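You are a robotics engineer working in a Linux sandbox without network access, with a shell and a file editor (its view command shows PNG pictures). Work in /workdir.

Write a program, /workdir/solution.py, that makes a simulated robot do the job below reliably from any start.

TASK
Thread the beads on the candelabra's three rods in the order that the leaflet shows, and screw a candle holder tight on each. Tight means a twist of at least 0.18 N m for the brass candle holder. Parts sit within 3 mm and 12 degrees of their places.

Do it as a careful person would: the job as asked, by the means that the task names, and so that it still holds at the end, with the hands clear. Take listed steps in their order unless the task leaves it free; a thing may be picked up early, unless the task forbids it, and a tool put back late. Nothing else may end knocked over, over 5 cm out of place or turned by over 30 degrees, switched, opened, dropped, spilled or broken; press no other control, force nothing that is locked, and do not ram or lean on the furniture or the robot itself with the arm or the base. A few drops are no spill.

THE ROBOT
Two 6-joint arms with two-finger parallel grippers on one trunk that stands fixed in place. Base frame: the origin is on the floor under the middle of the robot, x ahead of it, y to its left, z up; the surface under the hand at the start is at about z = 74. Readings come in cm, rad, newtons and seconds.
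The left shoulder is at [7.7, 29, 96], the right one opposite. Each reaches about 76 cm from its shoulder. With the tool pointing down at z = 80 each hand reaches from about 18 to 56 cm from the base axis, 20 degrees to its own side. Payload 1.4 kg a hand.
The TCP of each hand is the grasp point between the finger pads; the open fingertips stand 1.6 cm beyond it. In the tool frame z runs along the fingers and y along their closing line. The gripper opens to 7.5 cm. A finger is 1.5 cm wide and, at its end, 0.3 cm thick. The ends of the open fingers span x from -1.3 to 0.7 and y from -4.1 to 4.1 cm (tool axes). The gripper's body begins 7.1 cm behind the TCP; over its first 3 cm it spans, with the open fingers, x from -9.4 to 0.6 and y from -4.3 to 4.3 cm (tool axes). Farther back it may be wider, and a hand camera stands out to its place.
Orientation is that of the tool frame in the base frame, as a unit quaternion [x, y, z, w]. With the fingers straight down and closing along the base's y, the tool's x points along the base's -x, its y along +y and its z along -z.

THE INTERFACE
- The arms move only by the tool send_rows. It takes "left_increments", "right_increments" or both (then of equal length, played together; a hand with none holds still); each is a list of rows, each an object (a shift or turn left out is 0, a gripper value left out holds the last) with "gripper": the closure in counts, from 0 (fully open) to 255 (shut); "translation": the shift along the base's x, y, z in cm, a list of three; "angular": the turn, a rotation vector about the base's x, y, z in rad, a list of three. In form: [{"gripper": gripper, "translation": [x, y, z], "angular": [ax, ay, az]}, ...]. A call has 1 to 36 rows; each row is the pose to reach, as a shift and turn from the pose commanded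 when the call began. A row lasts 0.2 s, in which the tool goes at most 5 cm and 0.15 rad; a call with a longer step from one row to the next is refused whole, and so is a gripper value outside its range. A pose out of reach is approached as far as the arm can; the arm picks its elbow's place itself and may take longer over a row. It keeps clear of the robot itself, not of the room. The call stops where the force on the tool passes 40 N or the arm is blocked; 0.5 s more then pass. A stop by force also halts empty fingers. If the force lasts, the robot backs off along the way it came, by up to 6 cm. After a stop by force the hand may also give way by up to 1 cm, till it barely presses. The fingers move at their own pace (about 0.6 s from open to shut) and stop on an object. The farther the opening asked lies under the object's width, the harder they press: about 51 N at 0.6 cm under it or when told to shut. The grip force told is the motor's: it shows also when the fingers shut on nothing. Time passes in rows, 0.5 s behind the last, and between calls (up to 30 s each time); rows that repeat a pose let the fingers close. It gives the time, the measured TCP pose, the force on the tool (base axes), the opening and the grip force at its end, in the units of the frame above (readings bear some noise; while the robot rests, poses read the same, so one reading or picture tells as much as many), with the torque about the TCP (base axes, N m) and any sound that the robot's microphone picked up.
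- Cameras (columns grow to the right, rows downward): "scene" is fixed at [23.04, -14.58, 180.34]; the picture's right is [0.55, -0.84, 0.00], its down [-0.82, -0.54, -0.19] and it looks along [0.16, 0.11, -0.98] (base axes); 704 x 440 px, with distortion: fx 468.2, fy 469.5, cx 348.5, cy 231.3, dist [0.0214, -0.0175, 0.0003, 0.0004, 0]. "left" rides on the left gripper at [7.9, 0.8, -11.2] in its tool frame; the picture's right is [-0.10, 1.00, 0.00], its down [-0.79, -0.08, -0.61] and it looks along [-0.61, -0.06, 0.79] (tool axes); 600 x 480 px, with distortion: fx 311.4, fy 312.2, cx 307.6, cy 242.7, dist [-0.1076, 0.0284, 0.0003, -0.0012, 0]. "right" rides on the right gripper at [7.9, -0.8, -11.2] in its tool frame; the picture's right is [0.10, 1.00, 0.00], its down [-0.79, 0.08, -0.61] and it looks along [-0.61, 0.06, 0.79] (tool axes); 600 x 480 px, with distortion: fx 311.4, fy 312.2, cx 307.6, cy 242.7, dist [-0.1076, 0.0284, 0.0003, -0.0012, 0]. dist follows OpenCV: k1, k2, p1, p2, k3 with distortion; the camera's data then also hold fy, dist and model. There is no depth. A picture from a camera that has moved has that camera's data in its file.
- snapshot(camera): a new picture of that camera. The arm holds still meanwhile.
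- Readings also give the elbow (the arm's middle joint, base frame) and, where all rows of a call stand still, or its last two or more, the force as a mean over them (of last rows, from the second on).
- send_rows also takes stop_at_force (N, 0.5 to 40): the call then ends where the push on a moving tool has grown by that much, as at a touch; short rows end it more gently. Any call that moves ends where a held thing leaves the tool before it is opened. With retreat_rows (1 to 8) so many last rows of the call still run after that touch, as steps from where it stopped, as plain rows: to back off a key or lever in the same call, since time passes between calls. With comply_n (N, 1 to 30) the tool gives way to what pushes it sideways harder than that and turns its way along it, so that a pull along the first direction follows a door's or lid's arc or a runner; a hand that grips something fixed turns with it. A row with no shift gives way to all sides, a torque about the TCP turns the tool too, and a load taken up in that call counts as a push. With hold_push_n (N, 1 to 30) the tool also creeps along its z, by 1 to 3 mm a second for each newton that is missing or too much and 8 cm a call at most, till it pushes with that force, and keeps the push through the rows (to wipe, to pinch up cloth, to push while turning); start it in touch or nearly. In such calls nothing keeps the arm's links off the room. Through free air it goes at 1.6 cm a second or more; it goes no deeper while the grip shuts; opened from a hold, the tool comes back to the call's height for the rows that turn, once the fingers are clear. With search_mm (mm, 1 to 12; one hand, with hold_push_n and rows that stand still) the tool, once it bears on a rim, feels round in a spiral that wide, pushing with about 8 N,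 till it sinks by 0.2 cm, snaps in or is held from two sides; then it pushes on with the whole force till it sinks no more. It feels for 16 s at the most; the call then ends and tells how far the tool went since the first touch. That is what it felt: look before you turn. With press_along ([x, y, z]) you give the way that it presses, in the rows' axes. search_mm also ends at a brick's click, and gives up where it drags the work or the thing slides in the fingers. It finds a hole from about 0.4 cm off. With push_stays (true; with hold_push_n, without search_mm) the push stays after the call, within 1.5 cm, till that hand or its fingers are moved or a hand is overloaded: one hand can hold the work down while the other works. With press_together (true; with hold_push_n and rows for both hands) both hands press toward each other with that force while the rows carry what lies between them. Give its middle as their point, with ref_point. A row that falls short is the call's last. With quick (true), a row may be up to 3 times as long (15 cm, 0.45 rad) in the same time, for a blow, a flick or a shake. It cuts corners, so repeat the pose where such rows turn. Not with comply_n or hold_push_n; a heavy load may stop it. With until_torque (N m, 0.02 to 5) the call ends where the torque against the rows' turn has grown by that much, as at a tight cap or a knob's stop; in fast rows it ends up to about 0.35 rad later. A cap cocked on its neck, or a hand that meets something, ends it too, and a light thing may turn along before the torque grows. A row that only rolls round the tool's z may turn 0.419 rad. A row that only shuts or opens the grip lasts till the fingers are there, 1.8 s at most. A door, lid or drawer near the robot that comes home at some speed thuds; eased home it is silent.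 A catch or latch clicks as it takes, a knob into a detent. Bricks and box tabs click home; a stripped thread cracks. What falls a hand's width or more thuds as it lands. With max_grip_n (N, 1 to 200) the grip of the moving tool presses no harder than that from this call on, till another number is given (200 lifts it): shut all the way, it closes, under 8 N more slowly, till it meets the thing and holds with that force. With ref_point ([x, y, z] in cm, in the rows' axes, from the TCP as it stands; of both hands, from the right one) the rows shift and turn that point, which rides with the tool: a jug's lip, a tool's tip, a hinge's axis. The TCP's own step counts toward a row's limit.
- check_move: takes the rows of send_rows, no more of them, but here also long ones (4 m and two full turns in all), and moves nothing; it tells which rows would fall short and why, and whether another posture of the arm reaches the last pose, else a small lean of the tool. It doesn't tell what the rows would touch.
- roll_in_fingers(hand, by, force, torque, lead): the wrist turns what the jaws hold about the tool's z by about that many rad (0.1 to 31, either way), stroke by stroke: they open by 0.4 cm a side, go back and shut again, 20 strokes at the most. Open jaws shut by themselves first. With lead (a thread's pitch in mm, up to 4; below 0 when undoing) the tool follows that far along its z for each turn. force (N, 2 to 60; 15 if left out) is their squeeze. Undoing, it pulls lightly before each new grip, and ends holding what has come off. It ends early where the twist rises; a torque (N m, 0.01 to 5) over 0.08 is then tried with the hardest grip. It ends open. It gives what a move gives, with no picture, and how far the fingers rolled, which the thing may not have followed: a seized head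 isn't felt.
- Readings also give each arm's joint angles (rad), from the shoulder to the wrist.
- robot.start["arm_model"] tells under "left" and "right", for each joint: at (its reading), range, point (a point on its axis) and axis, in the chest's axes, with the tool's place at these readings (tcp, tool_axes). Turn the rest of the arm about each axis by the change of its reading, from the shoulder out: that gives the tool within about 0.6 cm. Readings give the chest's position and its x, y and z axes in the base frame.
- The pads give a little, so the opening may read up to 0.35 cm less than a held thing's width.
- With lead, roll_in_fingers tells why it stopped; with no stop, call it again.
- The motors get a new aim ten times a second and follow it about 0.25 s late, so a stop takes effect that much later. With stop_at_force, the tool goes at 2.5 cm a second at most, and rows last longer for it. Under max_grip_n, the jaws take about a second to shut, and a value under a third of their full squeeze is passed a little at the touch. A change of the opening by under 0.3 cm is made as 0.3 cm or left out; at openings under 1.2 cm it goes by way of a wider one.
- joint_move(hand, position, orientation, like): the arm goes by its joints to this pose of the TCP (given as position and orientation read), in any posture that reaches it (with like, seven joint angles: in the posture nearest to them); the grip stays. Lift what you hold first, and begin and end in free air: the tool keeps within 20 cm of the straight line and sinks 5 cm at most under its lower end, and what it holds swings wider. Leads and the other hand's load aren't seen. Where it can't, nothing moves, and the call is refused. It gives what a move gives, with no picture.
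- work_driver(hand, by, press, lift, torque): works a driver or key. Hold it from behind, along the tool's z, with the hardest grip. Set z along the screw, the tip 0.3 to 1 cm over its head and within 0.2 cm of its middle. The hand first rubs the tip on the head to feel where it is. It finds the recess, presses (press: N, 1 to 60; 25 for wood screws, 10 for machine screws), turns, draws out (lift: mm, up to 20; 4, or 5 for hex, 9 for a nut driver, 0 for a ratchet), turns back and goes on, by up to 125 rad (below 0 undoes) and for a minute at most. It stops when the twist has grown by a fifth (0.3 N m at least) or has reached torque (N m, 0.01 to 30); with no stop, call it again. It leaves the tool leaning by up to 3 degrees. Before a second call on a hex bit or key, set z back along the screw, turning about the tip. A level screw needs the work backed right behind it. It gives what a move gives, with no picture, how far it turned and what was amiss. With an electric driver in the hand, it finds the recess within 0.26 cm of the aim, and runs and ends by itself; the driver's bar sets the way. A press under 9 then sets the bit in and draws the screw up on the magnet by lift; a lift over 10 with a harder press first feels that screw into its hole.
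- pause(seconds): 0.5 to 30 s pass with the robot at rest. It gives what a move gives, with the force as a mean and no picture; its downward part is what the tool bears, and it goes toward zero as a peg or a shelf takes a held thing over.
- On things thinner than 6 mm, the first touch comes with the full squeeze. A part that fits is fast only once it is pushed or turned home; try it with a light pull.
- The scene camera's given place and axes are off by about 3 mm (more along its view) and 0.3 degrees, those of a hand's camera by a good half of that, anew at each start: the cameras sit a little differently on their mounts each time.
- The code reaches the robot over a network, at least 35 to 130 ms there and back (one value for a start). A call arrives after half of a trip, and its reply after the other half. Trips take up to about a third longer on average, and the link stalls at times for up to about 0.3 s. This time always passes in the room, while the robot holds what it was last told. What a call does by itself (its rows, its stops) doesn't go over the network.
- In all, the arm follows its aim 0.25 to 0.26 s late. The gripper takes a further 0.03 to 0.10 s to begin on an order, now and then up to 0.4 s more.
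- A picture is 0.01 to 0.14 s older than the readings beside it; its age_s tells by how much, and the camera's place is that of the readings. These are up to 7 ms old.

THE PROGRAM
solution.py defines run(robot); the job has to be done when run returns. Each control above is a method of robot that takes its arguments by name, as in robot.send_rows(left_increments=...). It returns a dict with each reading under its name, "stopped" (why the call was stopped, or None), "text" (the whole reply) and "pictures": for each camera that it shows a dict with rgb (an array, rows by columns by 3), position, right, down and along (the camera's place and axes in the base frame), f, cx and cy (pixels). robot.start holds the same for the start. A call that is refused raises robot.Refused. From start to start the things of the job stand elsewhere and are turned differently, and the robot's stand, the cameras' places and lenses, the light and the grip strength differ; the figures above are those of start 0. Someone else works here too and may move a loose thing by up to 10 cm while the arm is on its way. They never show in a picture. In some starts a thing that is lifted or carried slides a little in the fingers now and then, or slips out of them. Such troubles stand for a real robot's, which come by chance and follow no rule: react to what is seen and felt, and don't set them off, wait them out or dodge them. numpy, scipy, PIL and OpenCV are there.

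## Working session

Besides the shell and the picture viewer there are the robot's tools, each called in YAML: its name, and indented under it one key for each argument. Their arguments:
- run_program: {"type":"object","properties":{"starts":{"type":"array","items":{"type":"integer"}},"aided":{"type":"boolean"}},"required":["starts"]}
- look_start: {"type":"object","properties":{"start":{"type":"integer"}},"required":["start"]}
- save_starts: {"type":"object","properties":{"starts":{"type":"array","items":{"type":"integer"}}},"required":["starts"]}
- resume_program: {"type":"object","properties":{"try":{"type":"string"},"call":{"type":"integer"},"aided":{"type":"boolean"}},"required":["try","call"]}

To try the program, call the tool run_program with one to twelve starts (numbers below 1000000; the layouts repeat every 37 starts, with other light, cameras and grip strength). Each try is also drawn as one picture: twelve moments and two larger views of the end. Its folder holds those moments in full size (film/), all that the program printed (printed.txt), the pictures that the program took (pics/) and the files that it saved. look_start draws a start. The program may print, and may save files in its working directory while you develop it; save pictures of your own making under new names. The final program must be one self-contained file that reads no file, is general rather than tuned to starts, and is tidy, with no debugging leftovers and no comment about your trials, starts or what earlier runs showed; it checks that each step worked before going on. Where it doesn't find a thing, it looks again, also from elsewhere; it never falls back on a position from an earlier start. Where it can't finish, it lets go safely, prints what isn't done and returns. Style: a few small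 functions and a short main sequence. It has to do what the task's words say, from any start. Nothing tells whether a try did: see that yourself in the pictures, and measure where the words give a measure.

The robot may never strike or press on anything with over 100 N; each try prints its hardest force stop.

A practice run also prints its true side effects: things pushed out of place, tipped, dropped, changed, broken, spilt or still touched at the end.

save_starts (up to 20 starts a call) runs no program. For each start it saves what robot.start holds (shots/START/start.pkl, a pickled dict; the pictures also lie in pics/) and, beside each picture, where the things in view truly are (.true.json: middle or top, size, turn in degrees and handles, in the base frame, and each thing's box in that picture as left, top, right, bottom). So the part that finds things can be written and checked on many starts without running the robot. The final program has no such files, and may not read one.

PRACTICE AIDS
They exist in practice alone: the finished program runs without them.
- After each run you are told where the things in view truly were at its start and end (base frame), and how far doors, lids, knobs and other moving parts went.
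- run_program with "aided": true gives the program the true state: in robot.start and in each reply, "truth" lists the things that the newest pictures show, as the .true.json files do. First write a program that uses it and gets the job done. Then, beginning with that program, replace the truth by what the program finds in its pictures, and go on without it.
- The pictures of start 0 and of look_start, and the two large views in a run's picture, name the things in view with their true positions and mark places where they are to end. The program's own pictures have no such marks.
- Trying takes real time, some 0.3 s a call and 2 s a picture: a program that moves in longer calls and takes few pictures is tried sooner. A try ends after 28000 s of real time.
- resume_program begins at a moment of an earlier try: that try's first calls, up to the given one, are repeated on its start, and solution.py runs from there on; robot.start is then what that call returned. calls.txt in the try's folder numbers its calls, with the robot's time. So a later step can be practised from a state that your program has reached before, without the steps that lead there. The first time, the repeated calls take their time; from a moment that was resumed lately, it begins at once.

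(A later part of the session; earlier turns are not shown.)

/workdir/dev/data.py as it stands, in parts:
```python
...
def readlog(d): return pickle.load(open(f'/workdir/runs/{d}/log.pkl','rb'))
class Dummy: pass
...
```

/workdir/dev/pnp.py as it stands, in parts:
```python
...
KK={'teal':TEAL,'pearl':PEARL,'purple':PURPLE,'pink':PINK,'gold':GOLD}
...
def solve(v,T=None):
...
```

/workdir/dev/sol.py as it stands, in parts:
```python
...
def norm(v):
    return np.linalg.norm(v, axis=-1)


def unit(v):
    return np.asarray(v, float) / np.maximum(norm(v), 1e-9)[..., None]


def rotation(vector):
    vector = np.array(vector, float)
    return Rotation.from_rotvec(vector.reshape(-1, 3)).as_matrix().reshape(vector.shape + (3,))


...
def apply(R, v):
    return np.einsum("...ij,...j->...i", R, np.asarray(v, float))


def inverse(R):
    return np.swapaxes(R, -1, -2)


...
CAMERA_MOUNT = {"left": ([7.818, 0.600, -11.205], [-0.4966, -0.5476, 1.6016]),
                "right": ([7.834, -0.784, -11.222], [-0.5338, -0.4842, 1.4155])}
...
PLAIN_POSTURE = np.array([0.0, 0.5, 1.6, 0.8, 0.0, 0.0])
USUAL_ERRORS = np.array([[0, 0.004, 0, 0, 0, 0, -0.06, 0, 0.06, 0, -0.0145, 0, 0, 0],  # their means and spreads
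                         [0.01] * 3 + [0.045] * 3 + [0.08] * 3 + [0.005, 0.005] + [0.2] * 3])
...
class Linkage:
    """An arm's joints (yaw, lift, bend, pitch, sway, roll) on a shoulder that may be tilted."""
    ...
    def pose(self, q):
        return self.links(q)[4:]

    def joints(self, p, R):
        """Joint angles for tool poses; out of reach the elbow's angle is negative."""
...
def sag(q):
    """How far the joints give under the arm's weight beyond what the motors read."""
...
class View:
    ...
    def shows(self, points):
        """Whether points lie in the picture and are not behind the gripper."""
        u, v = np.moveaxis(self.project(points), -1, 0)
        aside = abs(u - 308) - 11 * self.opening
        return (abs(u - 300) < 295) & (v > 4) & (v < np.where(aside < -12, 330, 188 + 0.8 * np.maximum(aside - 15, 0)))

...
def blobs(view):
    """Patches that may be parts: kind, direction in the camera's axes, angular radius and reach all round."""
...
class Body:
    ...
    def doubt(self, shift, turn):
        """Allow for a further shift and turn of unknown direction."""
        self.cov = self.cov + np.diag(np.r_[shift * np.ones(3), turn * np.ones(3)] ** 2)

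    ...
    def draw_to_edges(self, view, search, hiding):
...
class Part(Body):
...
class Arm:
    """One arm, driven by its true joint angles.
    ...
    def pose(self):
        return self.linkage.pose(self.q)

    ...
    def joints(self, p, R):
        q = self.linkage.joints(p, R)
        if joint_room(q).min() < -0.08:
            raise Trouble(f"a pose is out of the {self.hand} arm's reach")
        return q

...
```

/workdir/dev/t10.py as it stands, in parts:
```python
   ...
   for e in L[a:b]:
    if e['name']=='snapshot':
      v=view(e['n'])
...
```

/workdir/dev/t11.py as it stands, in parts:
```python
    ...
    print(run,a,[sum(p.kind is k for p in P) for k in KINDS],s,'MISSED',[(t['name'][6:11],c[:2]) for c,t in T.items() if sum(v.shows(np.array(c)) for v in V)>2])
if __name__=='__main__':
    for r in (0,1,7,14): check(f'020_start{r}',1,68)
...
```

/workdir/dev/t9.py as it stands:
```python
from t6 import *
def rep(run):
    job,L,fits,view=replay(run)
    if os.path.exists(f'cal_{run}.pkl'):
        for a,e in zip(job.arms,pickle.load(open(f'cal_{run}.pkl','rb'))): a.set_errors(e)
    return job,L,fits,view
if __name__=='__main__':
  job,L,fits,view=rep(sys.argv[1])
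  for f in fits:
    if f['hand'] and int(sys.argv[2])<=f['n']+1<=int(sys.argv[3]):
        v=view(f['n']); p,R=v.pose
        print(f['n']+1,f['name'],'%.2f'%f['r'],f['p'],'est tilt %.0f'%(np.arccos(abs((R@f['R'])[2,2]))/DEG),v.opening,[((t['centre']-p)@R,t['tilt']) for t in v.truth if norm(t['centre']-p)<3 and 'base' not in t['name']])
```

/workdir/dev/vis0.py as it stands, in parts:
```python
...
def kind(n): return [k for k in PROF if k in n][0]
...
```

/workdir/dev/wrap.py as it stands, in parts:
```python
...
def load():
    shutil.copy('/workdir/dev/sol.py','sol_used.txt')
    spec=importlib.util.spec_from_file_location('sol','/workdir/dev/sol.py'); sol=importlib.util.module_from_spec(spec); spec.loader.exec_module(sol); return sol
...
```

View /workdir/pics/a.png

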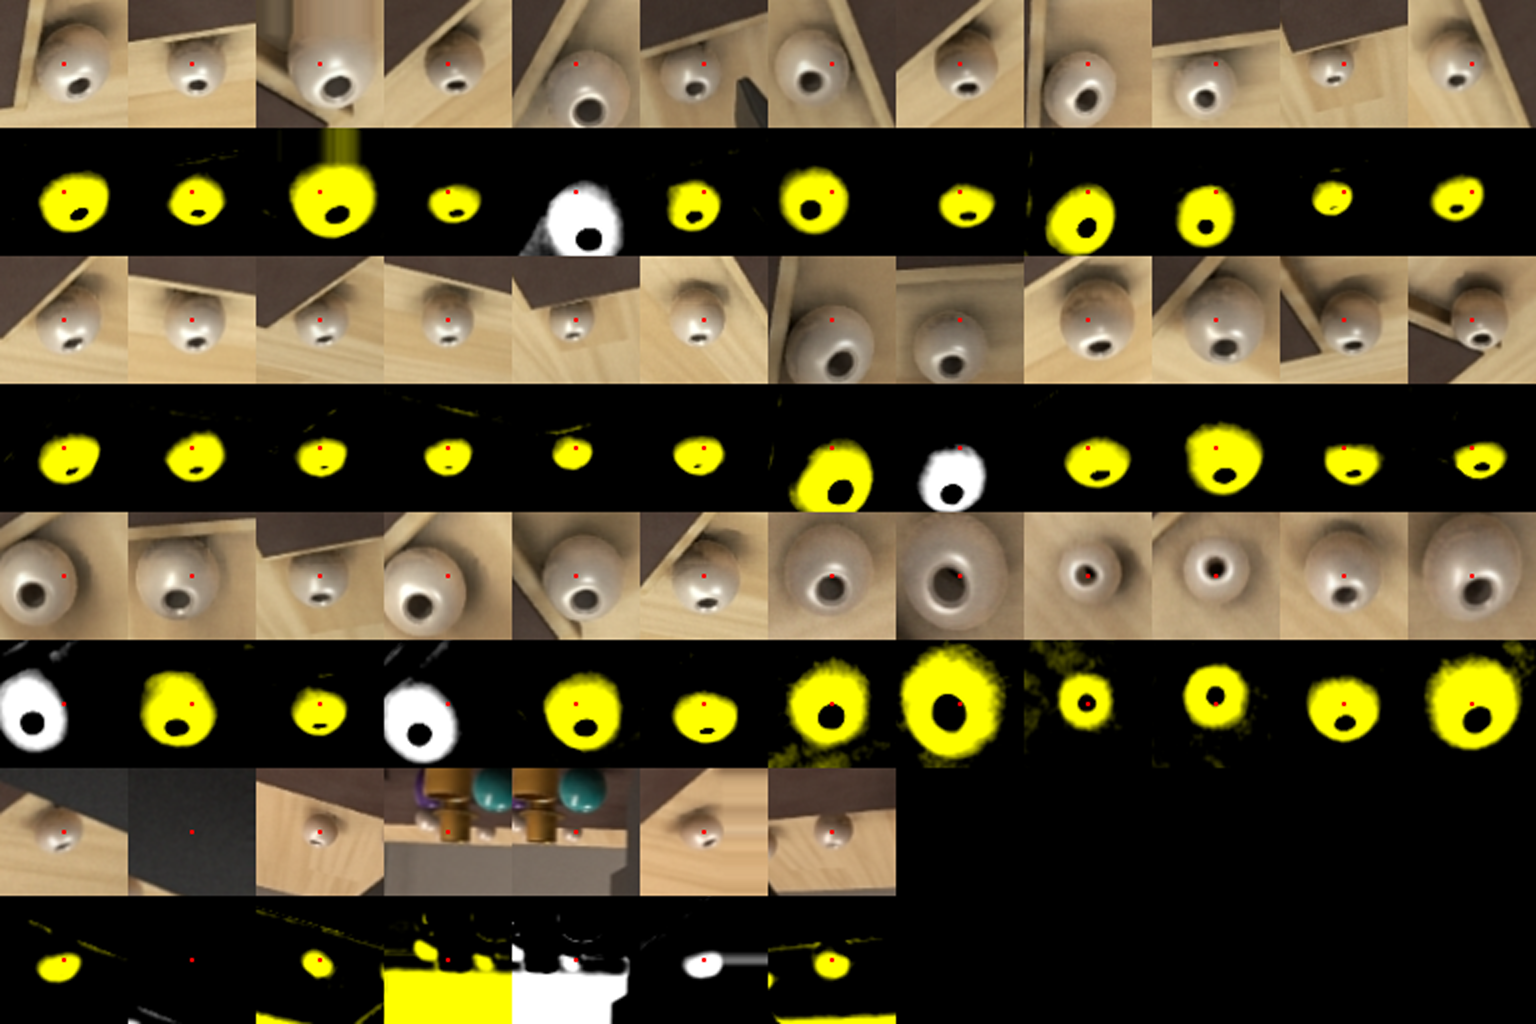

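```bash
cd /workdir/dev; cat > rays.py <<'E'
"""collect measured directions to upright loose beads with known true places"""
from t9 import *
from pnp import KK
for run in sys.argv[1:]:
    job,L,fits,view=rep(run); out=[]; seen=[]
    for e in L[1:]:
        if e['name']!='snapshot': continue
        v=view(e['n'])
        if any(h==v.arm.hand and norm(q-v.reading)<.1 for h,q in seen): continue
        seen.append((v.arm.hand,v.reading)); B=blobs(v)
        for t in v.truth:
            k=KK.get(kind(t['name'])); P=np.array(t['centre'])
            if not k or P[2]>77 or 10<t['tilt']<170 or not v.shows(P) or norm(P-v.p)>45: continue
            hit=[line for kk,line,*_ in B if kk is k and norm(v.R@line-unit(P-v.p))*norm(P-v.p)<1.7]
            if len(hit)!=1: continue
            b=Part(k,v.p+v.R@hit[0]*norm(P-v.p)-.3*UP*(k is PEARL),UP); b.doubt(.5,0); r=b.draw_to_edges(v,7,())
            if r>.6: out.append(dict(n=v.n+1,arm=v.arm.hand,q=v.reading,P=P,c=(b.p-v.p)@v.R,k=k.name,e=P-b.p))
    pickle.dump(out,open(f'rays_{run}.pkl','wb')); print(run,len(out))
E
(python3 rays.py 020_start14 020_start1 & python3 rays.py 020_start0 020_start7; wait); python3 - <<'E'
import pickle,numpy as np
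np.set_printoptions(precision=2,suppress=True,linewidth=200)
for o in pickle.load(open('/workdir/dev/rays_020_start14.pkl','rb')):
    if o['k']=='pearl' and o['P'][1]>45 and o['P'][0]>45 and np.linalg.norm(o['c'])<25: print(o['n'],o['q'],o['c'].round(),o['e'])
E
```

```text
020_start0 263
020_start7 259
020_start14 408
020_start1 251
52 [ 0.55  0.75  1.26  0.51 -0.7  -1.18] [ 1. -7. 17.] [-0.1  -0.21  0.08]
381 [ 0.38  0.74  1.22  0.44 -0.04 -0.14] [ 8. -8. 15.] [ 0.17 -0.24 -0.11]
383 [ 0.44  0.3   1.75  0.13 -0.16 -0.26] [  8. -12.  20.] [ 0.11 -0.26 -0.11]
385 [ 0.72  0.6   1.31  0.64 -0.73 -1.27] [  2. -12.  16.] [-0.14 -0.32  0.07]
387 [ 0.28  1.18  0.38  1.18 -0.09 -1.06] [ 1. -6. 17.] [-0.65  0.29 -0.71]
389 [0.4  1.08 0.41 1.23 0.16 1.09] [-2. -9. 20.] [-0.6   0.16 -0.57]
437 [ 0.56  1.12  0.38  1.07 -0.31 -0.98] [ -4. -10.  17.] [-0.75  0.17 -0.6 ]
445 [ 0.4   0.79  1.17  0.42 -0.23 -0.51] [-0. -6. 16.] [-0.14 -0.24  0.05]
507 [0.19 1.11 0.32 1.13 0.46 1.06] [  4. -11.  21.] [-0.57  0.08 -0.31]
511 [0.34 0.71 1.32 0.31 0.15 0.24] [-0. -5. 18.] [-0.31 -0.37  0.23]
527 [ 0.35  1.16  0.35  1.12 -0.   -0.12] [ 8. -9. 17.] [-0.68  0.02 -0.63]
527 [ 0.35  1.16  0.35  1.12 -0.   -0.12] [ 1. -5. 20.] [-0.7   0.22 -0.73]
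529 [ 0.56  0.58  1.48  0.3  -0.58 -0.9 ] [ 2. -8. 19.] [-0.07 -0.28 -0.08]
531 [ 0.42  0.58  1.69 -0.22 -0.1  -0.15] [ 7. -7. 12.] [ 0.02 -0.16  0.  ]
531 [ 0.42  0.58  1.69 -0.22 -0.1  -0.15] [-0. -6. 17.] [-0.05 -0.02  0.  ]
535 [ 0.69  0.44  1.59  0.28 -0.64 -0.9 ] [  3. -12.  16.] [ 0.01 -0.35 -0.05]
539 [0.41 1.14 0.33 1.19 0.18 0.94] [ 5. -5. 23.] [-0.73  0.02 -0.3 ]
539 [0.41 1.14 0.33 1.19 0.18 0.94] [-2. -8. 20.] [-0.93  0.24 -0.2 ]
593 [ 0.48  0.84  1.05  0.63 -0.39 -0.97] [ 0. -6. 18.] [-0.14 -0.19  0.03]
595 [ 0.54  0.56  1.34  0.5  -0.42 -0.81] [ 1. -9. 23.] [-0.16 -0.17  0.  ]
597 [0.39 1.18 0.29 1.13 0.03 0.09] [ 6. -9. 18.] [-0.74  0.27 -0.63]
597 [0.39 1.18 0.29 1.13 0.03 0.09] [-2. -6. 20.] [-0.71  0.5  -0.71]
603 [0.34 0.86 1.   0.62 0.26 0.63] [-0. -6. 18.] [-0.29  0.01 -0.15]
619 [ 0.55  0.65  1.36  0.35 -0.56 -0.89] [ 4. -9. 15.] [ 0.01 -0.29 -0.03]
621 [ 0.37  1.21  0.24  1.13  0.01 -0.02] [ 7. -9. 18.] [-1.18 -0.35  0.27]
621 [ 0.37  1.21  0.24  1.13  0.01 -0.02] [ 4. -6. 19.] [-0.82  0.41 -0.88]
623 [ 0.51  0.83  1.08  0.52 -0.13 -0.38] [ 2. -7. 14.] [ 0.08 -0.33 -0.18]
623 [ 0.51  0.83  1.08  0.52 -0.13 -0.38] [-0. -5. 18.] [-0.2  -0.27  0.01]
761 [0.48 0.57 1.48 0.21 0.27 0.38] [ 0. -8. 18.] [ 0.13 -0.2  -0.02]
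767 [0.62 1.18 0.31 1.22 0.08 0.72] [-2. -8. 18.] [-0.74  0.27 -0.69]
769 [0.52 0.9  0.93 0.9  0.3  1.26] [-1. -5. 18.] [-0.42 -0.06 -0.1 ]
773 [0.61 1.23 0.26 1.21 0.06 0.53] [-2. -7. 17.] [-0.65  0.17 -0.74]
775 [ 0.58  0.78  1.09  0.66 -0.24 -0.76] [ 0. -7. 18.] [-0.13 -0.21 -0.05]
777 [ 0.44  0.31  1.93 -0.18  0.27  0.25] [-0. -9. 21.] [-0.09 -0.17  0.02]
779 [0.38 0.79 1.17 0.64 0.64 1.23] [-1. -6. 17.] [-0.11 -0.27  0.14]
781 [0.37 0.85 1.2  0.55 0.64 1.24] [-0. -3. 17.] [-0.08 -0.38  0.15]
786 [0.56 1.21 0.25 1.22 0.05 0.31] [-1. -6. 19.] [-0.65  0.14 -0.77]
788 [ 0.58  0.77  1.16  0.6  -0.38 -0.96] [ 1. -7. 16.] [-0.17 -0.18  0.04]
792 [0.5  0.8  1.11 0.64 0.33 0.87] [ 0. -6. 18.] [ 0.12 -0.34 -0.08]
```

```bash
cd /workdir/dev; cat > t4.py <<'E'
from data import *
np.set_printoptions(precision=2,suppress=True,linewidth=200)
def model(a,x,Q,var,lim=.2):
    lk=a.nominal; tl=Linkage(lk.shoulder,[x[9],x[10],x[14]*('z' in var)]); d=lambda r:r+x[:6]+sag(r+x[:6])
    shift=x[6:9]-(tl.pose(d(PLAIN_POSTURE))[0]-lk.pose(PLAIN_POSTURE)[0])
    if 'T' not in var: lk=tl
    q=d(Q); p0,R0=lk.pose(q); p1,R1=tl.pose(q); p1=p1+shift
    if 'l' in var: ch=(lk.joints(p0+(p1-p0)*1e-3,R0+(R1-R0)*1e-3)-q)*1e3
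    elif 'd' in var:
        P,RR=lk.pose(q[:,None]+1e-4*np.eye(6)); W=RR@inverse(R0)[:,None]; J=np.swapaxes(np.concatenate([(P-p0[:,None])/100,np.stack([W[...,2,1],W[...,0,2],W[...,1,0]],-1)],-1)/1e-4,1,2)
        e=np.c_[(p1-p0)/100,Rotation.from_matrix(R1@inverse(R0)).as_rotvec()]
        ch=apply(inverse(J),np.linalg.solve(J@inverse(J)+(.01+x[16])**2*np.eye(6),e[...,None])[...,0])
    else: ch=lk.joints(p1,R1)-q
    if 'j' in var: ch=np.clip(ch,-lim-x[15],lim+x[15])
    else: ch=ch*np.minimum(1,(lim+x[15])/abs(ch).max(1))[:,None]
    p,R=lk.pose(q+ch)
    place,turn=CAMERA_MOUNT[a.hand]
    return p+apply(R,place+x[11:14]),R@rotation(turn),shift
if __name__=='__main__':
  for run,h in (('020_start14','left'),('020_start14','right'),('020_start0','left'),('020_start0','right'),('020_start7','left'),('020_start1','left')):
    D=pickle.load(open(f'rays_{run}.pkl','rb')); r=Dummy(); r.start=readlog(run)[0]['r']; a=Arm(r,h)
    d=[o for o in D if o['arm']==h]
    Q=np.array([o['q'] for o in d]); P=np.array([o['P'] for o in d]); C=unit([o['c'] for o in d]); g=Q[:,2]>.8
    U=np.c_[USUAL_ERRORS,[[0]*3,[.01,.05,.02]]]; print(run,h,g.sum(),(~g).sum())
    for var in ('l','lT','lTz','eT','eTz','dTz'):
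        def res(x):
            p,R,s=model(a,x,Q,var); return (P-p-apply(R,C)*norm(P-p)[:,None])*np.minimum(1,22/norm(P-p))[:,None]
        o=least_squares(lambda x:np.r_[res(x).ravel()/.07,(x-U[0])/U[1]],U[0],x_scale=U[1],loss='soft_l1'); x=o.x; e=res(x)
        print('  %3s %4.0f'%(var,o.cost),np.sqrt((e[g]**2).mean(0)),np.sqrt((e[~g]**2).mean(0)),x[14:]*100,x[9:11]*100,x[6:9],x[:3]*100)
E
python3 t4.py
```

```text
020_start14 left 267 46
    l  491 [0.07 0.07 0.07] [0.29 0.19 0.11] [ 0.   -4.14  0.  ] [ 0.54 -0.9 ] [-0.07 -0.12  0.39] [ 0.66  0.17 -0.3 ]
   lT  418 [0.07 0.07 0.05] [0.18 0.24 0.09] [ 0.   -7.38  0.  ] [ 0.35 -2.09] [-0.1  -0.04  0.09] [ 0.68  0.75 -1.5 ]
  lTz  213 [0.05 0.06 0.05] [0.06 0.08 0.04] [-1.77 -6.46  0.  ] [ 0.31 -1.86] [-0.09 -0.03  0.15] [ 1.88  0.5  -0.42]
   eT  456 [0.07 0.08 0.05] [0.21 0.26 0.08] [ 0.   -6.46  0.  ] [ 0.41 -2.24] [-0.15 -0.07  0.05] [ 0.79  0.56 -0.9 ]
  eTz  230 [0.05 0.06 0.04] [0.1  0.12 0.05] [-1.94 -4.94  0.  ] [ 0.31 -1.78] [-0.11 -0.08  0.11] [2.05 0.19 0.18]
  dTz  214 [0.05 0.06 0.05] [0.06 0.08 0.04] [-1.78 -6.46 -0.9 ] [ 0.31 -1.85] [-0.08 -0.03  0.15] [ 1.89  0.5  -0.42]
020_start14 right 61 34
    l   79 [0.05 0.06 0.05] [0.05 0.07 0.06] [-0.    5.51  0.  ] [-1.13 -0.28] [-0.06  0.13  0.52] [-0.9  -0.34  1.45]
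   lT   65 [0.05 0.06 0.04] [0.05 0.07 0.04] [ 0.   -4.21  0.  ] [ 0.06 -1.76] [-0.22  0.07  0.06] [-1.29  0.69  0.46]
  lTz   49 [0.04 0.05 0.04] [0.04 0.06 0.03] [ 0.89 -4.95  0.  ] [-0.05 -1.73] [-0.07  0.03  0.05] [-1.55  0.76  0.35]
   eT   86 [0.05 0.06 0.04] [0.08 0.08 0.09] [ 0.   -2.11  0.  ] [ 0.11 -1.8 ] [-0.21  0.04  0.06] [-1.12  0.97  0.05]
  eTz   66 [0.04 0.04 0.04] [0.07 0.07 0.08] [ 1.12 -3.57  0.  ] [ 0.02 -1.68] [-0.06 -0.01  0.03] [-1.55  0.9   0.11]
  dTz   49 [0.04 0.05 0.04] [0.05 0.06 0.03] [ 0.89 -4.96 -0.65] [-0.05 -1.74] [-0.07  0.03  0.05] [-1.55  0.77  0.35]
020_start0 left 94 5
    l   70 [0.05 0.05 0.05] [0.1  0.06 0.09] [0. 0. 0.] [ 0.95 -2.12] [-0.11  0.13 -0.04] [0.22 0.36 0.46]
   lT   68 [0.05 0.05 0.05] [0.09 0.06 0.09] [0. 0. 0.] [ 0.87 -2.16] [-0.11  0.13 -0.07] [0.18 0.39 0.44]
  lTz   68 [0.05 0.05 0.05] [0.09 0.06 0.09] [ 0.27 -0.    0.  ] [ 0.86 -2.16] [-0.11  0.12 -0.06] [-0.09  0.39  0.44]
   eT   67 [0.05 0.04 0.04] [0.09 0.1  0.12] [0.   0.08 0.  ] [ 0.57 -2.7 ] [-0.12  0.15 -0.07] [0.15 0.93 0.7 ]
  eTz   60 [0.05 0.04 0.04] [0.01 0.04 0.06] [-2.99 -5.94  0.  ] [ 0.56 -2.58] [-0.12  0.12  0.01] [3.09 0.78 0.92]
  dTz   61 [0.05 0.05 0.05] [0.04 0.04 0.06] [0.21 0.   2.38] [ 0.84 -2.12] [-0.07  0.1  -0.1 ] [-0.    0.16  0.5 ]
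020_start0 right 152 12
    l  108 [0.05 0.06 0.04] [0.04 0.09 0.03] [0. 0. 0.] [-0.26 -1.64] [0.02 0.17 0.05] [-1.84  0.83  0.28]
   lT  109 [0.05 0.06 0.04] [0.04 0.09 0.03] [0. 0. 0.] [-0.24 -1.63] [0.02 0.17 0.04] [-1.85  0.82  0.26]
  lTz  108 [0.05 0.06 0.04] [0.04 0.09 0.03] [-0.85  0.    0.  ] [-0.23 -1.63] [0.03 0.18 0.04] [-1.    0.82  0.26]
   eT  110 [0.05 0.06 0.04] [0.06 0.09 0.03] [0. 0. 0.] [-0.16 -1.78] [-0.01  0.15  0.05] [-1.82  1.01  0.15]
  eTz  110 [0.05 0.06 0.04] [0.06 0.09 0.03] [-0.92  0.    0.  ] [-0.16 -1.78] [-0.01  0.15  0.05] [-0.91  1.01  0.14]
  dTz  106 [0.05 0.06 0.04] [0.03 0.09 0.03] [-0.83  0.    1.88] [-0.21 -1.68] [0.06 0.15 0.01] [-0.96  0.67  0.43]
020_start7 left 128 8
    l   75 [0.05 0.06 0.03] [0.05 0.02 0.02] [0. 0. 0.] [ 0.34 -2.09] [ 0.02  0.06 -0.12] [ 0.71  0.76 -0.01]
   lT   76 [0.05 0.06 0.03] [0.05 0.02 0.02] [0. 0. 0.] [ 0.36 -2.14] [ 0.02  0.06 -0.09] [ 0.71  0.76 -0.01]
  lTz   76 [0.05 0.06 0.03] [0.05 0.02 0.02] [0.33 0.   0.  ] [ 0.36 -2.14] [ 0.02  0.06 -0.09] [ 0.37  0.76 -0.01]
   eT   79 [0.05 0.06 0.03] [0.1  0.04 0.02] [0. 0. 0.] [ 0.13 -2.21] [ 0.04  0.07 -0.16] [ 0.65  1.13 -0.21]
  eTz   79 [0.05 0.06 0.03] [0.1  0.04 0.02] [0.33 0.   0.  ] [ 0.12 -2.21] [ 0.04  0.07 -0.16] [ 0.32  1.12 -0.21]
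  dTz   76 [0.05 0.06 0.03] [0.05 0.02 0.02] [ 0.34 -0.   -0.72] [ 0.35 -2.13] [ 0.02  0.06 -0.09] [ 0.36  0.76 -0.01]
020_start1 left 166 8
    l   73 [0.04 0.05 0.03] [0.02 0.03 0.04] [0. 0. 0.] [ 0.11 -1.89] [ 0.08 -0.   -0.11] [ 0.36  0.83 -0.42]
   lT   73 [0.04 0.05 0.03] [0.03 0.03 0.04] [0. 0. 0.] [ 0.13 -1.94] [ 0.08 -0.01 -0.09] [ 0.36  0.84 -0.4 ]
  lTz   73 [0.04 0.05 0.03] [0.03 0.03 0.04] [0.23 0.   0.  ] [ 0.13 -1.94] [ 0.08 -0.01 -0.09] [ 0.13  0.84 -0.41]
   eT   79 [0.04 0.05 0.03] [0.05 0.07 0.05] [0. 0. 0.] [-0.05 -2.07] [ 0.09  0.03 -0.1 ] [ 0.37  1.21 -0.74]
  eTz   79 [0.04 0.05 0.03] [0.05 0.07 0.05] [0.19 0.   0.  ] [-0.05 -2.07] [ 0.09  0.03 -0.1 ] [ 0.19  1.2  -0.74]
  dTz   73 [0.04 0.05 0.03] [0.03 0.03 0.04] [ 0.21  0.   -0.8 ] [ 0.13 -1.93] [ 0.08 -0.01 -0.09] [ 0.16  0.84 -0.41]
```

```bash
cd /workdir; ls; ls dev dev/src runs; wc -l dev/src/*.py; cat dev/src/a_core.py
```

```text
dev
pics
runs
shots
solution.py
start0
dev:
__pycache__
build.py
cal0.py
cal1.py
cal2.py
cal3.py
cal4.py
cal4h.py
cal5.py
cal_020_start0.pkl
cal_020_start1.pkl
cal_020_start14.pkl
cal_020_start7.pkl
col.pkl
col0.py
col1.py
data.py
ed.py
geo0.py
info5.pkl
kin.py
kin2.py
lay0.py
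logs.py
mont.py
pnp.py
pnp_020_start0.pkl
pnp_020_start1.pkl
pnp_020_start14.pkl
pnp_020_start7.pkl
pnp_all.py
rays.py
rays_020_start0.pkl
rays_020_start1.pkl
rays_020_start14.pkl
rays_020_start7.pkl
rec.py
rect.py
replay.py
rig.py
scene.pkl
show.py
sol.py
sol_020.py
src
t1.py
t10.py
t11.py
t2.py
t3.py
t4.py
t5.py
t6.py
t7.py
t8.py
t9.py
t_axis.py
t_axis2.py
t_base.py
t_base2.py
t_cal.py
t_far.py
t_fit.py
t_parts.py
t_plan.py
t_plan2.py
t_rel.py
t_scene.py
tr.sh
truecal.pkl
vis0.py
world.pkl
wrap.py
wrapper_solution.txt

dev/src:
a_core.py
b_view.py
c_parts.py
d_fit.py
d_scene.py
e_arm.py
f_world.py
g_plan.py
h_job.py
z_main.py

runs:
002_start1
004_start0
005_start0
005_start5
006_start5
007_start5
008_start5
009_start5
010_start5
011_start5
012_start5
013_start5
014_start0
014_start11
014_start12
015_start0
015_start1
015_start2
016_start14
016_start15
016_start18
016_start19
016_start22
016_start25
016_start3
016_start36
016_start7
016_start8
017_start18
017_start36
018_start0
019_start0
019_start1
019_start5
019_start8
020_start0
020_start1
020_start14
020_start7
021_start7
  227 dev/src/a_core.py
   99 dev/src/b_view.py
  177 dev/src/c_parts.py
  168 dev/src/d_fit.py
  128 dev/src/d_scene.py
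  131 dev/src/e_arm.py
  139 dev/src/f_world.py
  132 dev/src/g_plan.py
  270 dev/src/h_job.py
   15 dev/src/z_main.py
 1486 total
"""Thread the beads on the candelabra's rods and screw the candle holders tight.

Lengths are in cm, angles in rad, and places in the robot's base frame.
"""
import contextlib
import copy
import itertools
from operator import itemgetter

import cv2
import numpy as np
from scipy.ndimage import gaussian_filter1d, maximum_filter1d
from scipy.optimize import least_squares
from scipy.spatial.distance import cdist
from scipy.spatial.transform import Rotation

UP = np.array([0.0, 0.0, 1.0])
DEG = np.pi / 180


class Trouble(Exception):
    """A step did not work."""


def norm(v):
    return np.linalg.norm(v, axis=-1)


def unit(v):
    return np.asarray(v, float) / np.maximum(norm(v), 1e-9)[..., None]


def rotation(vector):
    vector = np.array(vector, float)
    return Rotation.from_rotvec(vector.reshape(-1, 3)).as_matrix().reshape(vector.shape + (3,))


def about(axis, angle):
    """Rotation matrices about the x (0), y (1) or z (2) axis."""
    i, j = (axis + 1) % 3, (axis + 2) % 3
    R = np.zeros(np.shape(angle) + (3, 3))
    R[..., axis, axis] = 1
    R[..., i, i] = R[..., j, j] = np.cos(angle)
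    R[..., j, i] = np.sin(angle)
    R[..., i, j] = -R[..., j, i]
    return R


def axes_along(axis):
    """The least rotation that turns the z axis to this direction."""
    return about(2, bearing(axis)) @ about(1, np.arccos(np.clip(axis[..., 2], -1, 1))) @ about(2, -bearing(axis))


def apply(R, v):
    return np.einsum("...ij,...j->...i", R, np.asarray(v, float))


def inverse(R):
    return np.swapaxes(R, -1, -2)


def bearing(v):
    return np.arctan2(v[..., 1], v[..., 0])


def wrap(angle):
    return (angle + np.pi) % (2 * np.pi) - np.pi


# ---------------------------------------------------------------- the arms' geometry

SIDE = {"left": 1, "right": -1}
FINGERS_DOWN = np.diag([-1.0, 1.0, -1.0])
UPPER_ARM, FOREARM, WRIST, HAND = 26.4, np.hypot(24.5, 6.0), 7.4, np.array([4.4, 0.0, 16.63])
ELBOW_SKEW = np.arctan2(6.0, 24.5)
JOINT_RANGE = np.array([[-1.9, 1.9], [-1.2, 1.9], [0.25, 2.55], [-1.42, 1.42], [-1.35, 1.35], [-1.9, 1.9]])
JOINT_STIFFNESS = np.array([8000.0, 8000.0, 8000.0, 1000.0, 1000.0, 1000.0])  # N cm / rad
CAMERA_MOUNT = {"left": ([7.818, 0.600, -11.205], [-0.4966, -0.5476, 1.6016]),
                "right": ([7.834, -0.784, -11.222], [-0.5338, -0.4842, 1.4155])}
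FINGERTIPS = np.array([[0.55, -3.88, 1.3], [0.55, 3.88, 1.3]])
PLAIN_POSTURE = np.array([0.0, 0.5, 1.6, 0.8, 0.0, 0.0])
USUAL_ERRORS = np.array([[0, 0.004, 0, 0, 0, 0, -0.06, 0, 0.06, 0, -0.0145, 0, 0, 0],  # their means and spreads
                         [0.01] * 3 + [0.045] * 3 + [0.08] * 3 + [0.005, 0.005] + [0.2] * 3])


def tool(heading, lean):
    """The tool's axes with the fingers leaning from straight down toward a heading."""
    return about(2, heading) @ about(1, -np.asarray(lean)) @ FINGERS_DOWN


class Linkage:
    """An arm's joints (yaw, lift, bend, pitch, sway, roll) on a shoulder that may be tilted."""

    def __init__(self, shoulder=(0, 0, 0), tilt=(0, 0, 0)):
        self.shoulder, self.axes = np.array(shoulder, float), rotation(tilt)

    def links(self, q):
        """Elbow, forearm's end, wrist, wrist axes, TCP and tool axes for joint angles q."""
        yaw, lift, bend, pitch, sway, roll = np.moveaxis(np.asarray(q, float), -1, 0)
        plane = self.axes @ about(2, yaw)
        elbow = self.shoulder + apply(plane, [2.0, 0, 0]) + apply(plane @ about(1, lift), UPPER_ARM * UP)
        end = elbow + apply(plane @ about(1, lift + bend), FOREARM * UP)
        axes = plane @ about(1, lift + bend + ELBOW_SKEW + pitch - np.pi)
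        wrist = end - apply(axes, WRIST * UP)
        R = axes @ about(0, sway) @ about(2, roll) @ FINGERS_DOWN
        return elbow, end, wrist, axes, wrist + apply(R, HAND), R

    def pose(self, q):
        return self.links(q)[4:]

    def joints(self, p, R):
        """Joint angles for tool poses; out of reach the elbow's angle is negative."""
        w = (p - apply(R, HAND) - self.shoulder) @ self.axes
        yaw = bearing(w)
        M = about(2, -yaw) @ self.axes.T @ R @ FINGERS_DOWN
        nod, sway = np.arctan2(M[..., 0, 2], M[..., 2, 2]), -np.arcsin(np.clip(M[..., 1, 2], -1, 1))
        out, up = norm(w[..., :2]) - 2.0 + WRIST * np.sin(nod), w[..., 2] + WRIST * np.cos(nod)
        cosine = (out ** 2 + up ** 2 - UPPER_ARM ** 2 - FOREARM ** 2) / (2 * UPPER_ARM * FOREARM)
        bend = np.where(cosine > 1, 1 - cosine, np.arccos(np.clip(cosine, -1, 1)))
        lift = np.arctan2(out, up) - np.arctan2(FOREARM * np.sin(bend), UPPER_ARM + FOREARM * np.cos(bend))
        pitch = nod + np.pi - lift - bend - ELBOW_SKEW
        return np.stack([yaw, lift, bend, pitch, sway, np.arctan2(M[..., 1, 0], M[..., 1, 1])], -1)

    def balls(self, q, hand):
        """Centres (postures, balls, 3) and radii of the hand's balls, the wrist and the forearm."""
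        elbow, end, wrist, axes, p, R = self.links(np.atleast_2d(q))
        arm = [wrist + apply(axes, [6.3, 0, 2.3])] + [end + t * (elbow - end) for t in np.linspace(0, 1, 6)]
        centres = np.concatenate([p[:, None] + hand[:, :3] @ inverse(R), np.stack(arm, 1)], 1)
        return centres, np.r_[hand[:, 3], np.full(len(arm), 4.6)]


def joint_room(q):
    """How far the tightest joint is from the end of its range."""
    return np.minimum(q - JOINT_RANGE[:, 0], JOINT_RANGE[:, 1] - q).min(-1)


def sag(q):
    """How far the joints give under the arm's weight beyond what the motors read."""
    _, lift, bend, pitch, sway, _ = np.moveaxis(np.asarray(q, float), -1, 0)
    nod = lift + bend + ELBOW_SKEW + pitch - np.pi
    hand = -np.sin(nod) * (0.8 + 0.6 * np.cos(sway))
    fore = hand + 5.2 * np.sin(lift + bend)
    torques = [0 * nod, fore + 8.3 * np.sin(lift), fore, hand, -0.6 * np.sin(sway) * np.cos(nod), 0 * nod]
    return np.stack(torques, -1) * [0, 0.0007, 0.001, 0.006, 0.012, 0]


def hand_balls(hand, opening):
    """The gripper and its camera as balls (x, y, z, radius) in the tool's axes."""
    ribs = [((0.45, 1.25, 0.16), (-0.3, -5.0, 1.0)), ((0.0, 1.33, 0.16), (-2.3, -4.8, 0.9)),
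            ((-0.4, 1.42, 0.16), (-4.2, -4.4, 0.8)), ((-5.0, -4.9, 0.8), (-8.8, -5.6, 0.6))]
    x, z, r = np.vstack([np.add(a, np.outer(np.linspace(0, 1, 8) ** 1.5, np.subtract(b, a))) for a, b in ribs]).T
    fingers = [np.c_[x, side * (opening / 2 + r), z, r] for side in (-1, 1)]
    rail = [(x, y, -7.1, 1.5) for x in np.linspace(-7.9, -0.9, 5) for y in np.linspace(-2.8, 2.8, 5)]
    motor = [(-4.4, 0, z, 3.2) for z in (-10.5, -13.0, -16.0)]
    stalk = [(x, 0, -12.4, 0.6) for x in range(-1, 8)] + [(8.8, 0.7 * SIDE[hand], -12.2, 1.55)]
    return np.vstack(fingers + [rail, motor, stalk])


# ---------------------------------------------------------------- obstacles and routes

def box(middle, half, axes=np.eye(3)):
    return np.array(middle, float), axes, np.array(half, float)


class Obstacles:
    """Boxes (middle, axes, half sizes) and balls (x, y, z, radius) that an arm keeps away from."""

    def __init__(self, linkage, boxes, balls):
        self.linkage, self.boxes, self.balls = linkage, boxes, np.reshape(balls, (-1, 4))

    def distance(self, points):
        flat = points.reshape(-1, 3)
        least = (cdist(flat, self.balls[:, :3]) - self.balls[:, 3]).min(1, initial=50.0)
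        for middle, axes, half in self.boxes:
            d = np.abs((flat - middle) @ axes) - half
            least = np.minimum(least, norm(np.maximum(d, 0)) + np.minimum(d.max(1), 0))
        return least.reshape(points.shape[:-1])

    def gap(self, q, balls):
        """The least gap between the arm and the obstacles in each posture; -9 past a joint's range."""
        q = np.asarray(q)
        gaps, valid = np.full(q.shape[:-1], -9.0), joint_room(q) >= 0
        if valid.any():
            centres, radii = self.linkage.balls(q[valid], balls)
            gaps[valid] = (self.distance(centres) - radii).min(1)
        return gaps


def postures_between(a, b, step=3.5, swing=0.12):
    """Postures after a up to b, so close that the tool shifts by step and turns by swing at most."""
    p, R = Linkage().pose(np.linspace(a, b, 9))
    turned = Rotation.from_matrix(R[1:] @ inverse(R[:-1])).magnitude()
    count = int(8 * max(norm(np.diff(p, axis=0)).max() / step, turned.max() / swing)) + 1
    return np.linspace(a, b, count + 1)[1:]


def route(start, goal, obstacles, balls, gap=1.5):
    """Postures to pass on a free way from start to goal, by two detours at most."""
    start = np.clip(start, *JOINT_RANGE.T)
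    ends, end_gaps = obstacles.linkage.pose([start, goal])[0], obstacles.gap([start, goal], balls)

    def free(a, b):
        way = postures_between(a, b, 1.5, 0.08)
        near_ends = (end_gaps - 0.4 + 0.15 * cdist(obstacles.linkage.pose(way)[0], ends)).min(1)
        return (obstacles.gap(way, balls) >= np.minimum(gap, near_ends)).all()

    def effort(a, b):
        return norm((a - b) * [3.0, 3.0, 2.0, 1.5, 1.0, 0.7])

    if free(start, goal):
        return [goal]
    random = np.random.default_rng(0)
    stops = start + random.uniform(0, 1, (600, 1)) * (goal - start)
    stops += random.uniform(0.1, 0.7, (600, 1)) * (random.normal(size=(600, 6)) * 0.7 - [0, 0.7, 0, 0, 0, 0])
    stops = stops[obstacles.gap(stops, balls) > 2.5]
    firsts, lasts = [], []
    for stop in stops[np.argsort(effort(start, stops) + effort(stops, goal))]:
        first, last = free(start, stop), free(stop, goal)
        if first and last:
            return [stop, goal]
        pairs = [(stop, b) for b in lasts[-5:] if first] + [(a, stop) for a in firsts[-5:] if last]
        for a, b in pairs:
            if free(a, b):
                return [a, b, goal]
        firsts += [stop] * int(first)
        lasts += [stop] * int(last)
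    raise Trouble("found no free way for the arm")
```

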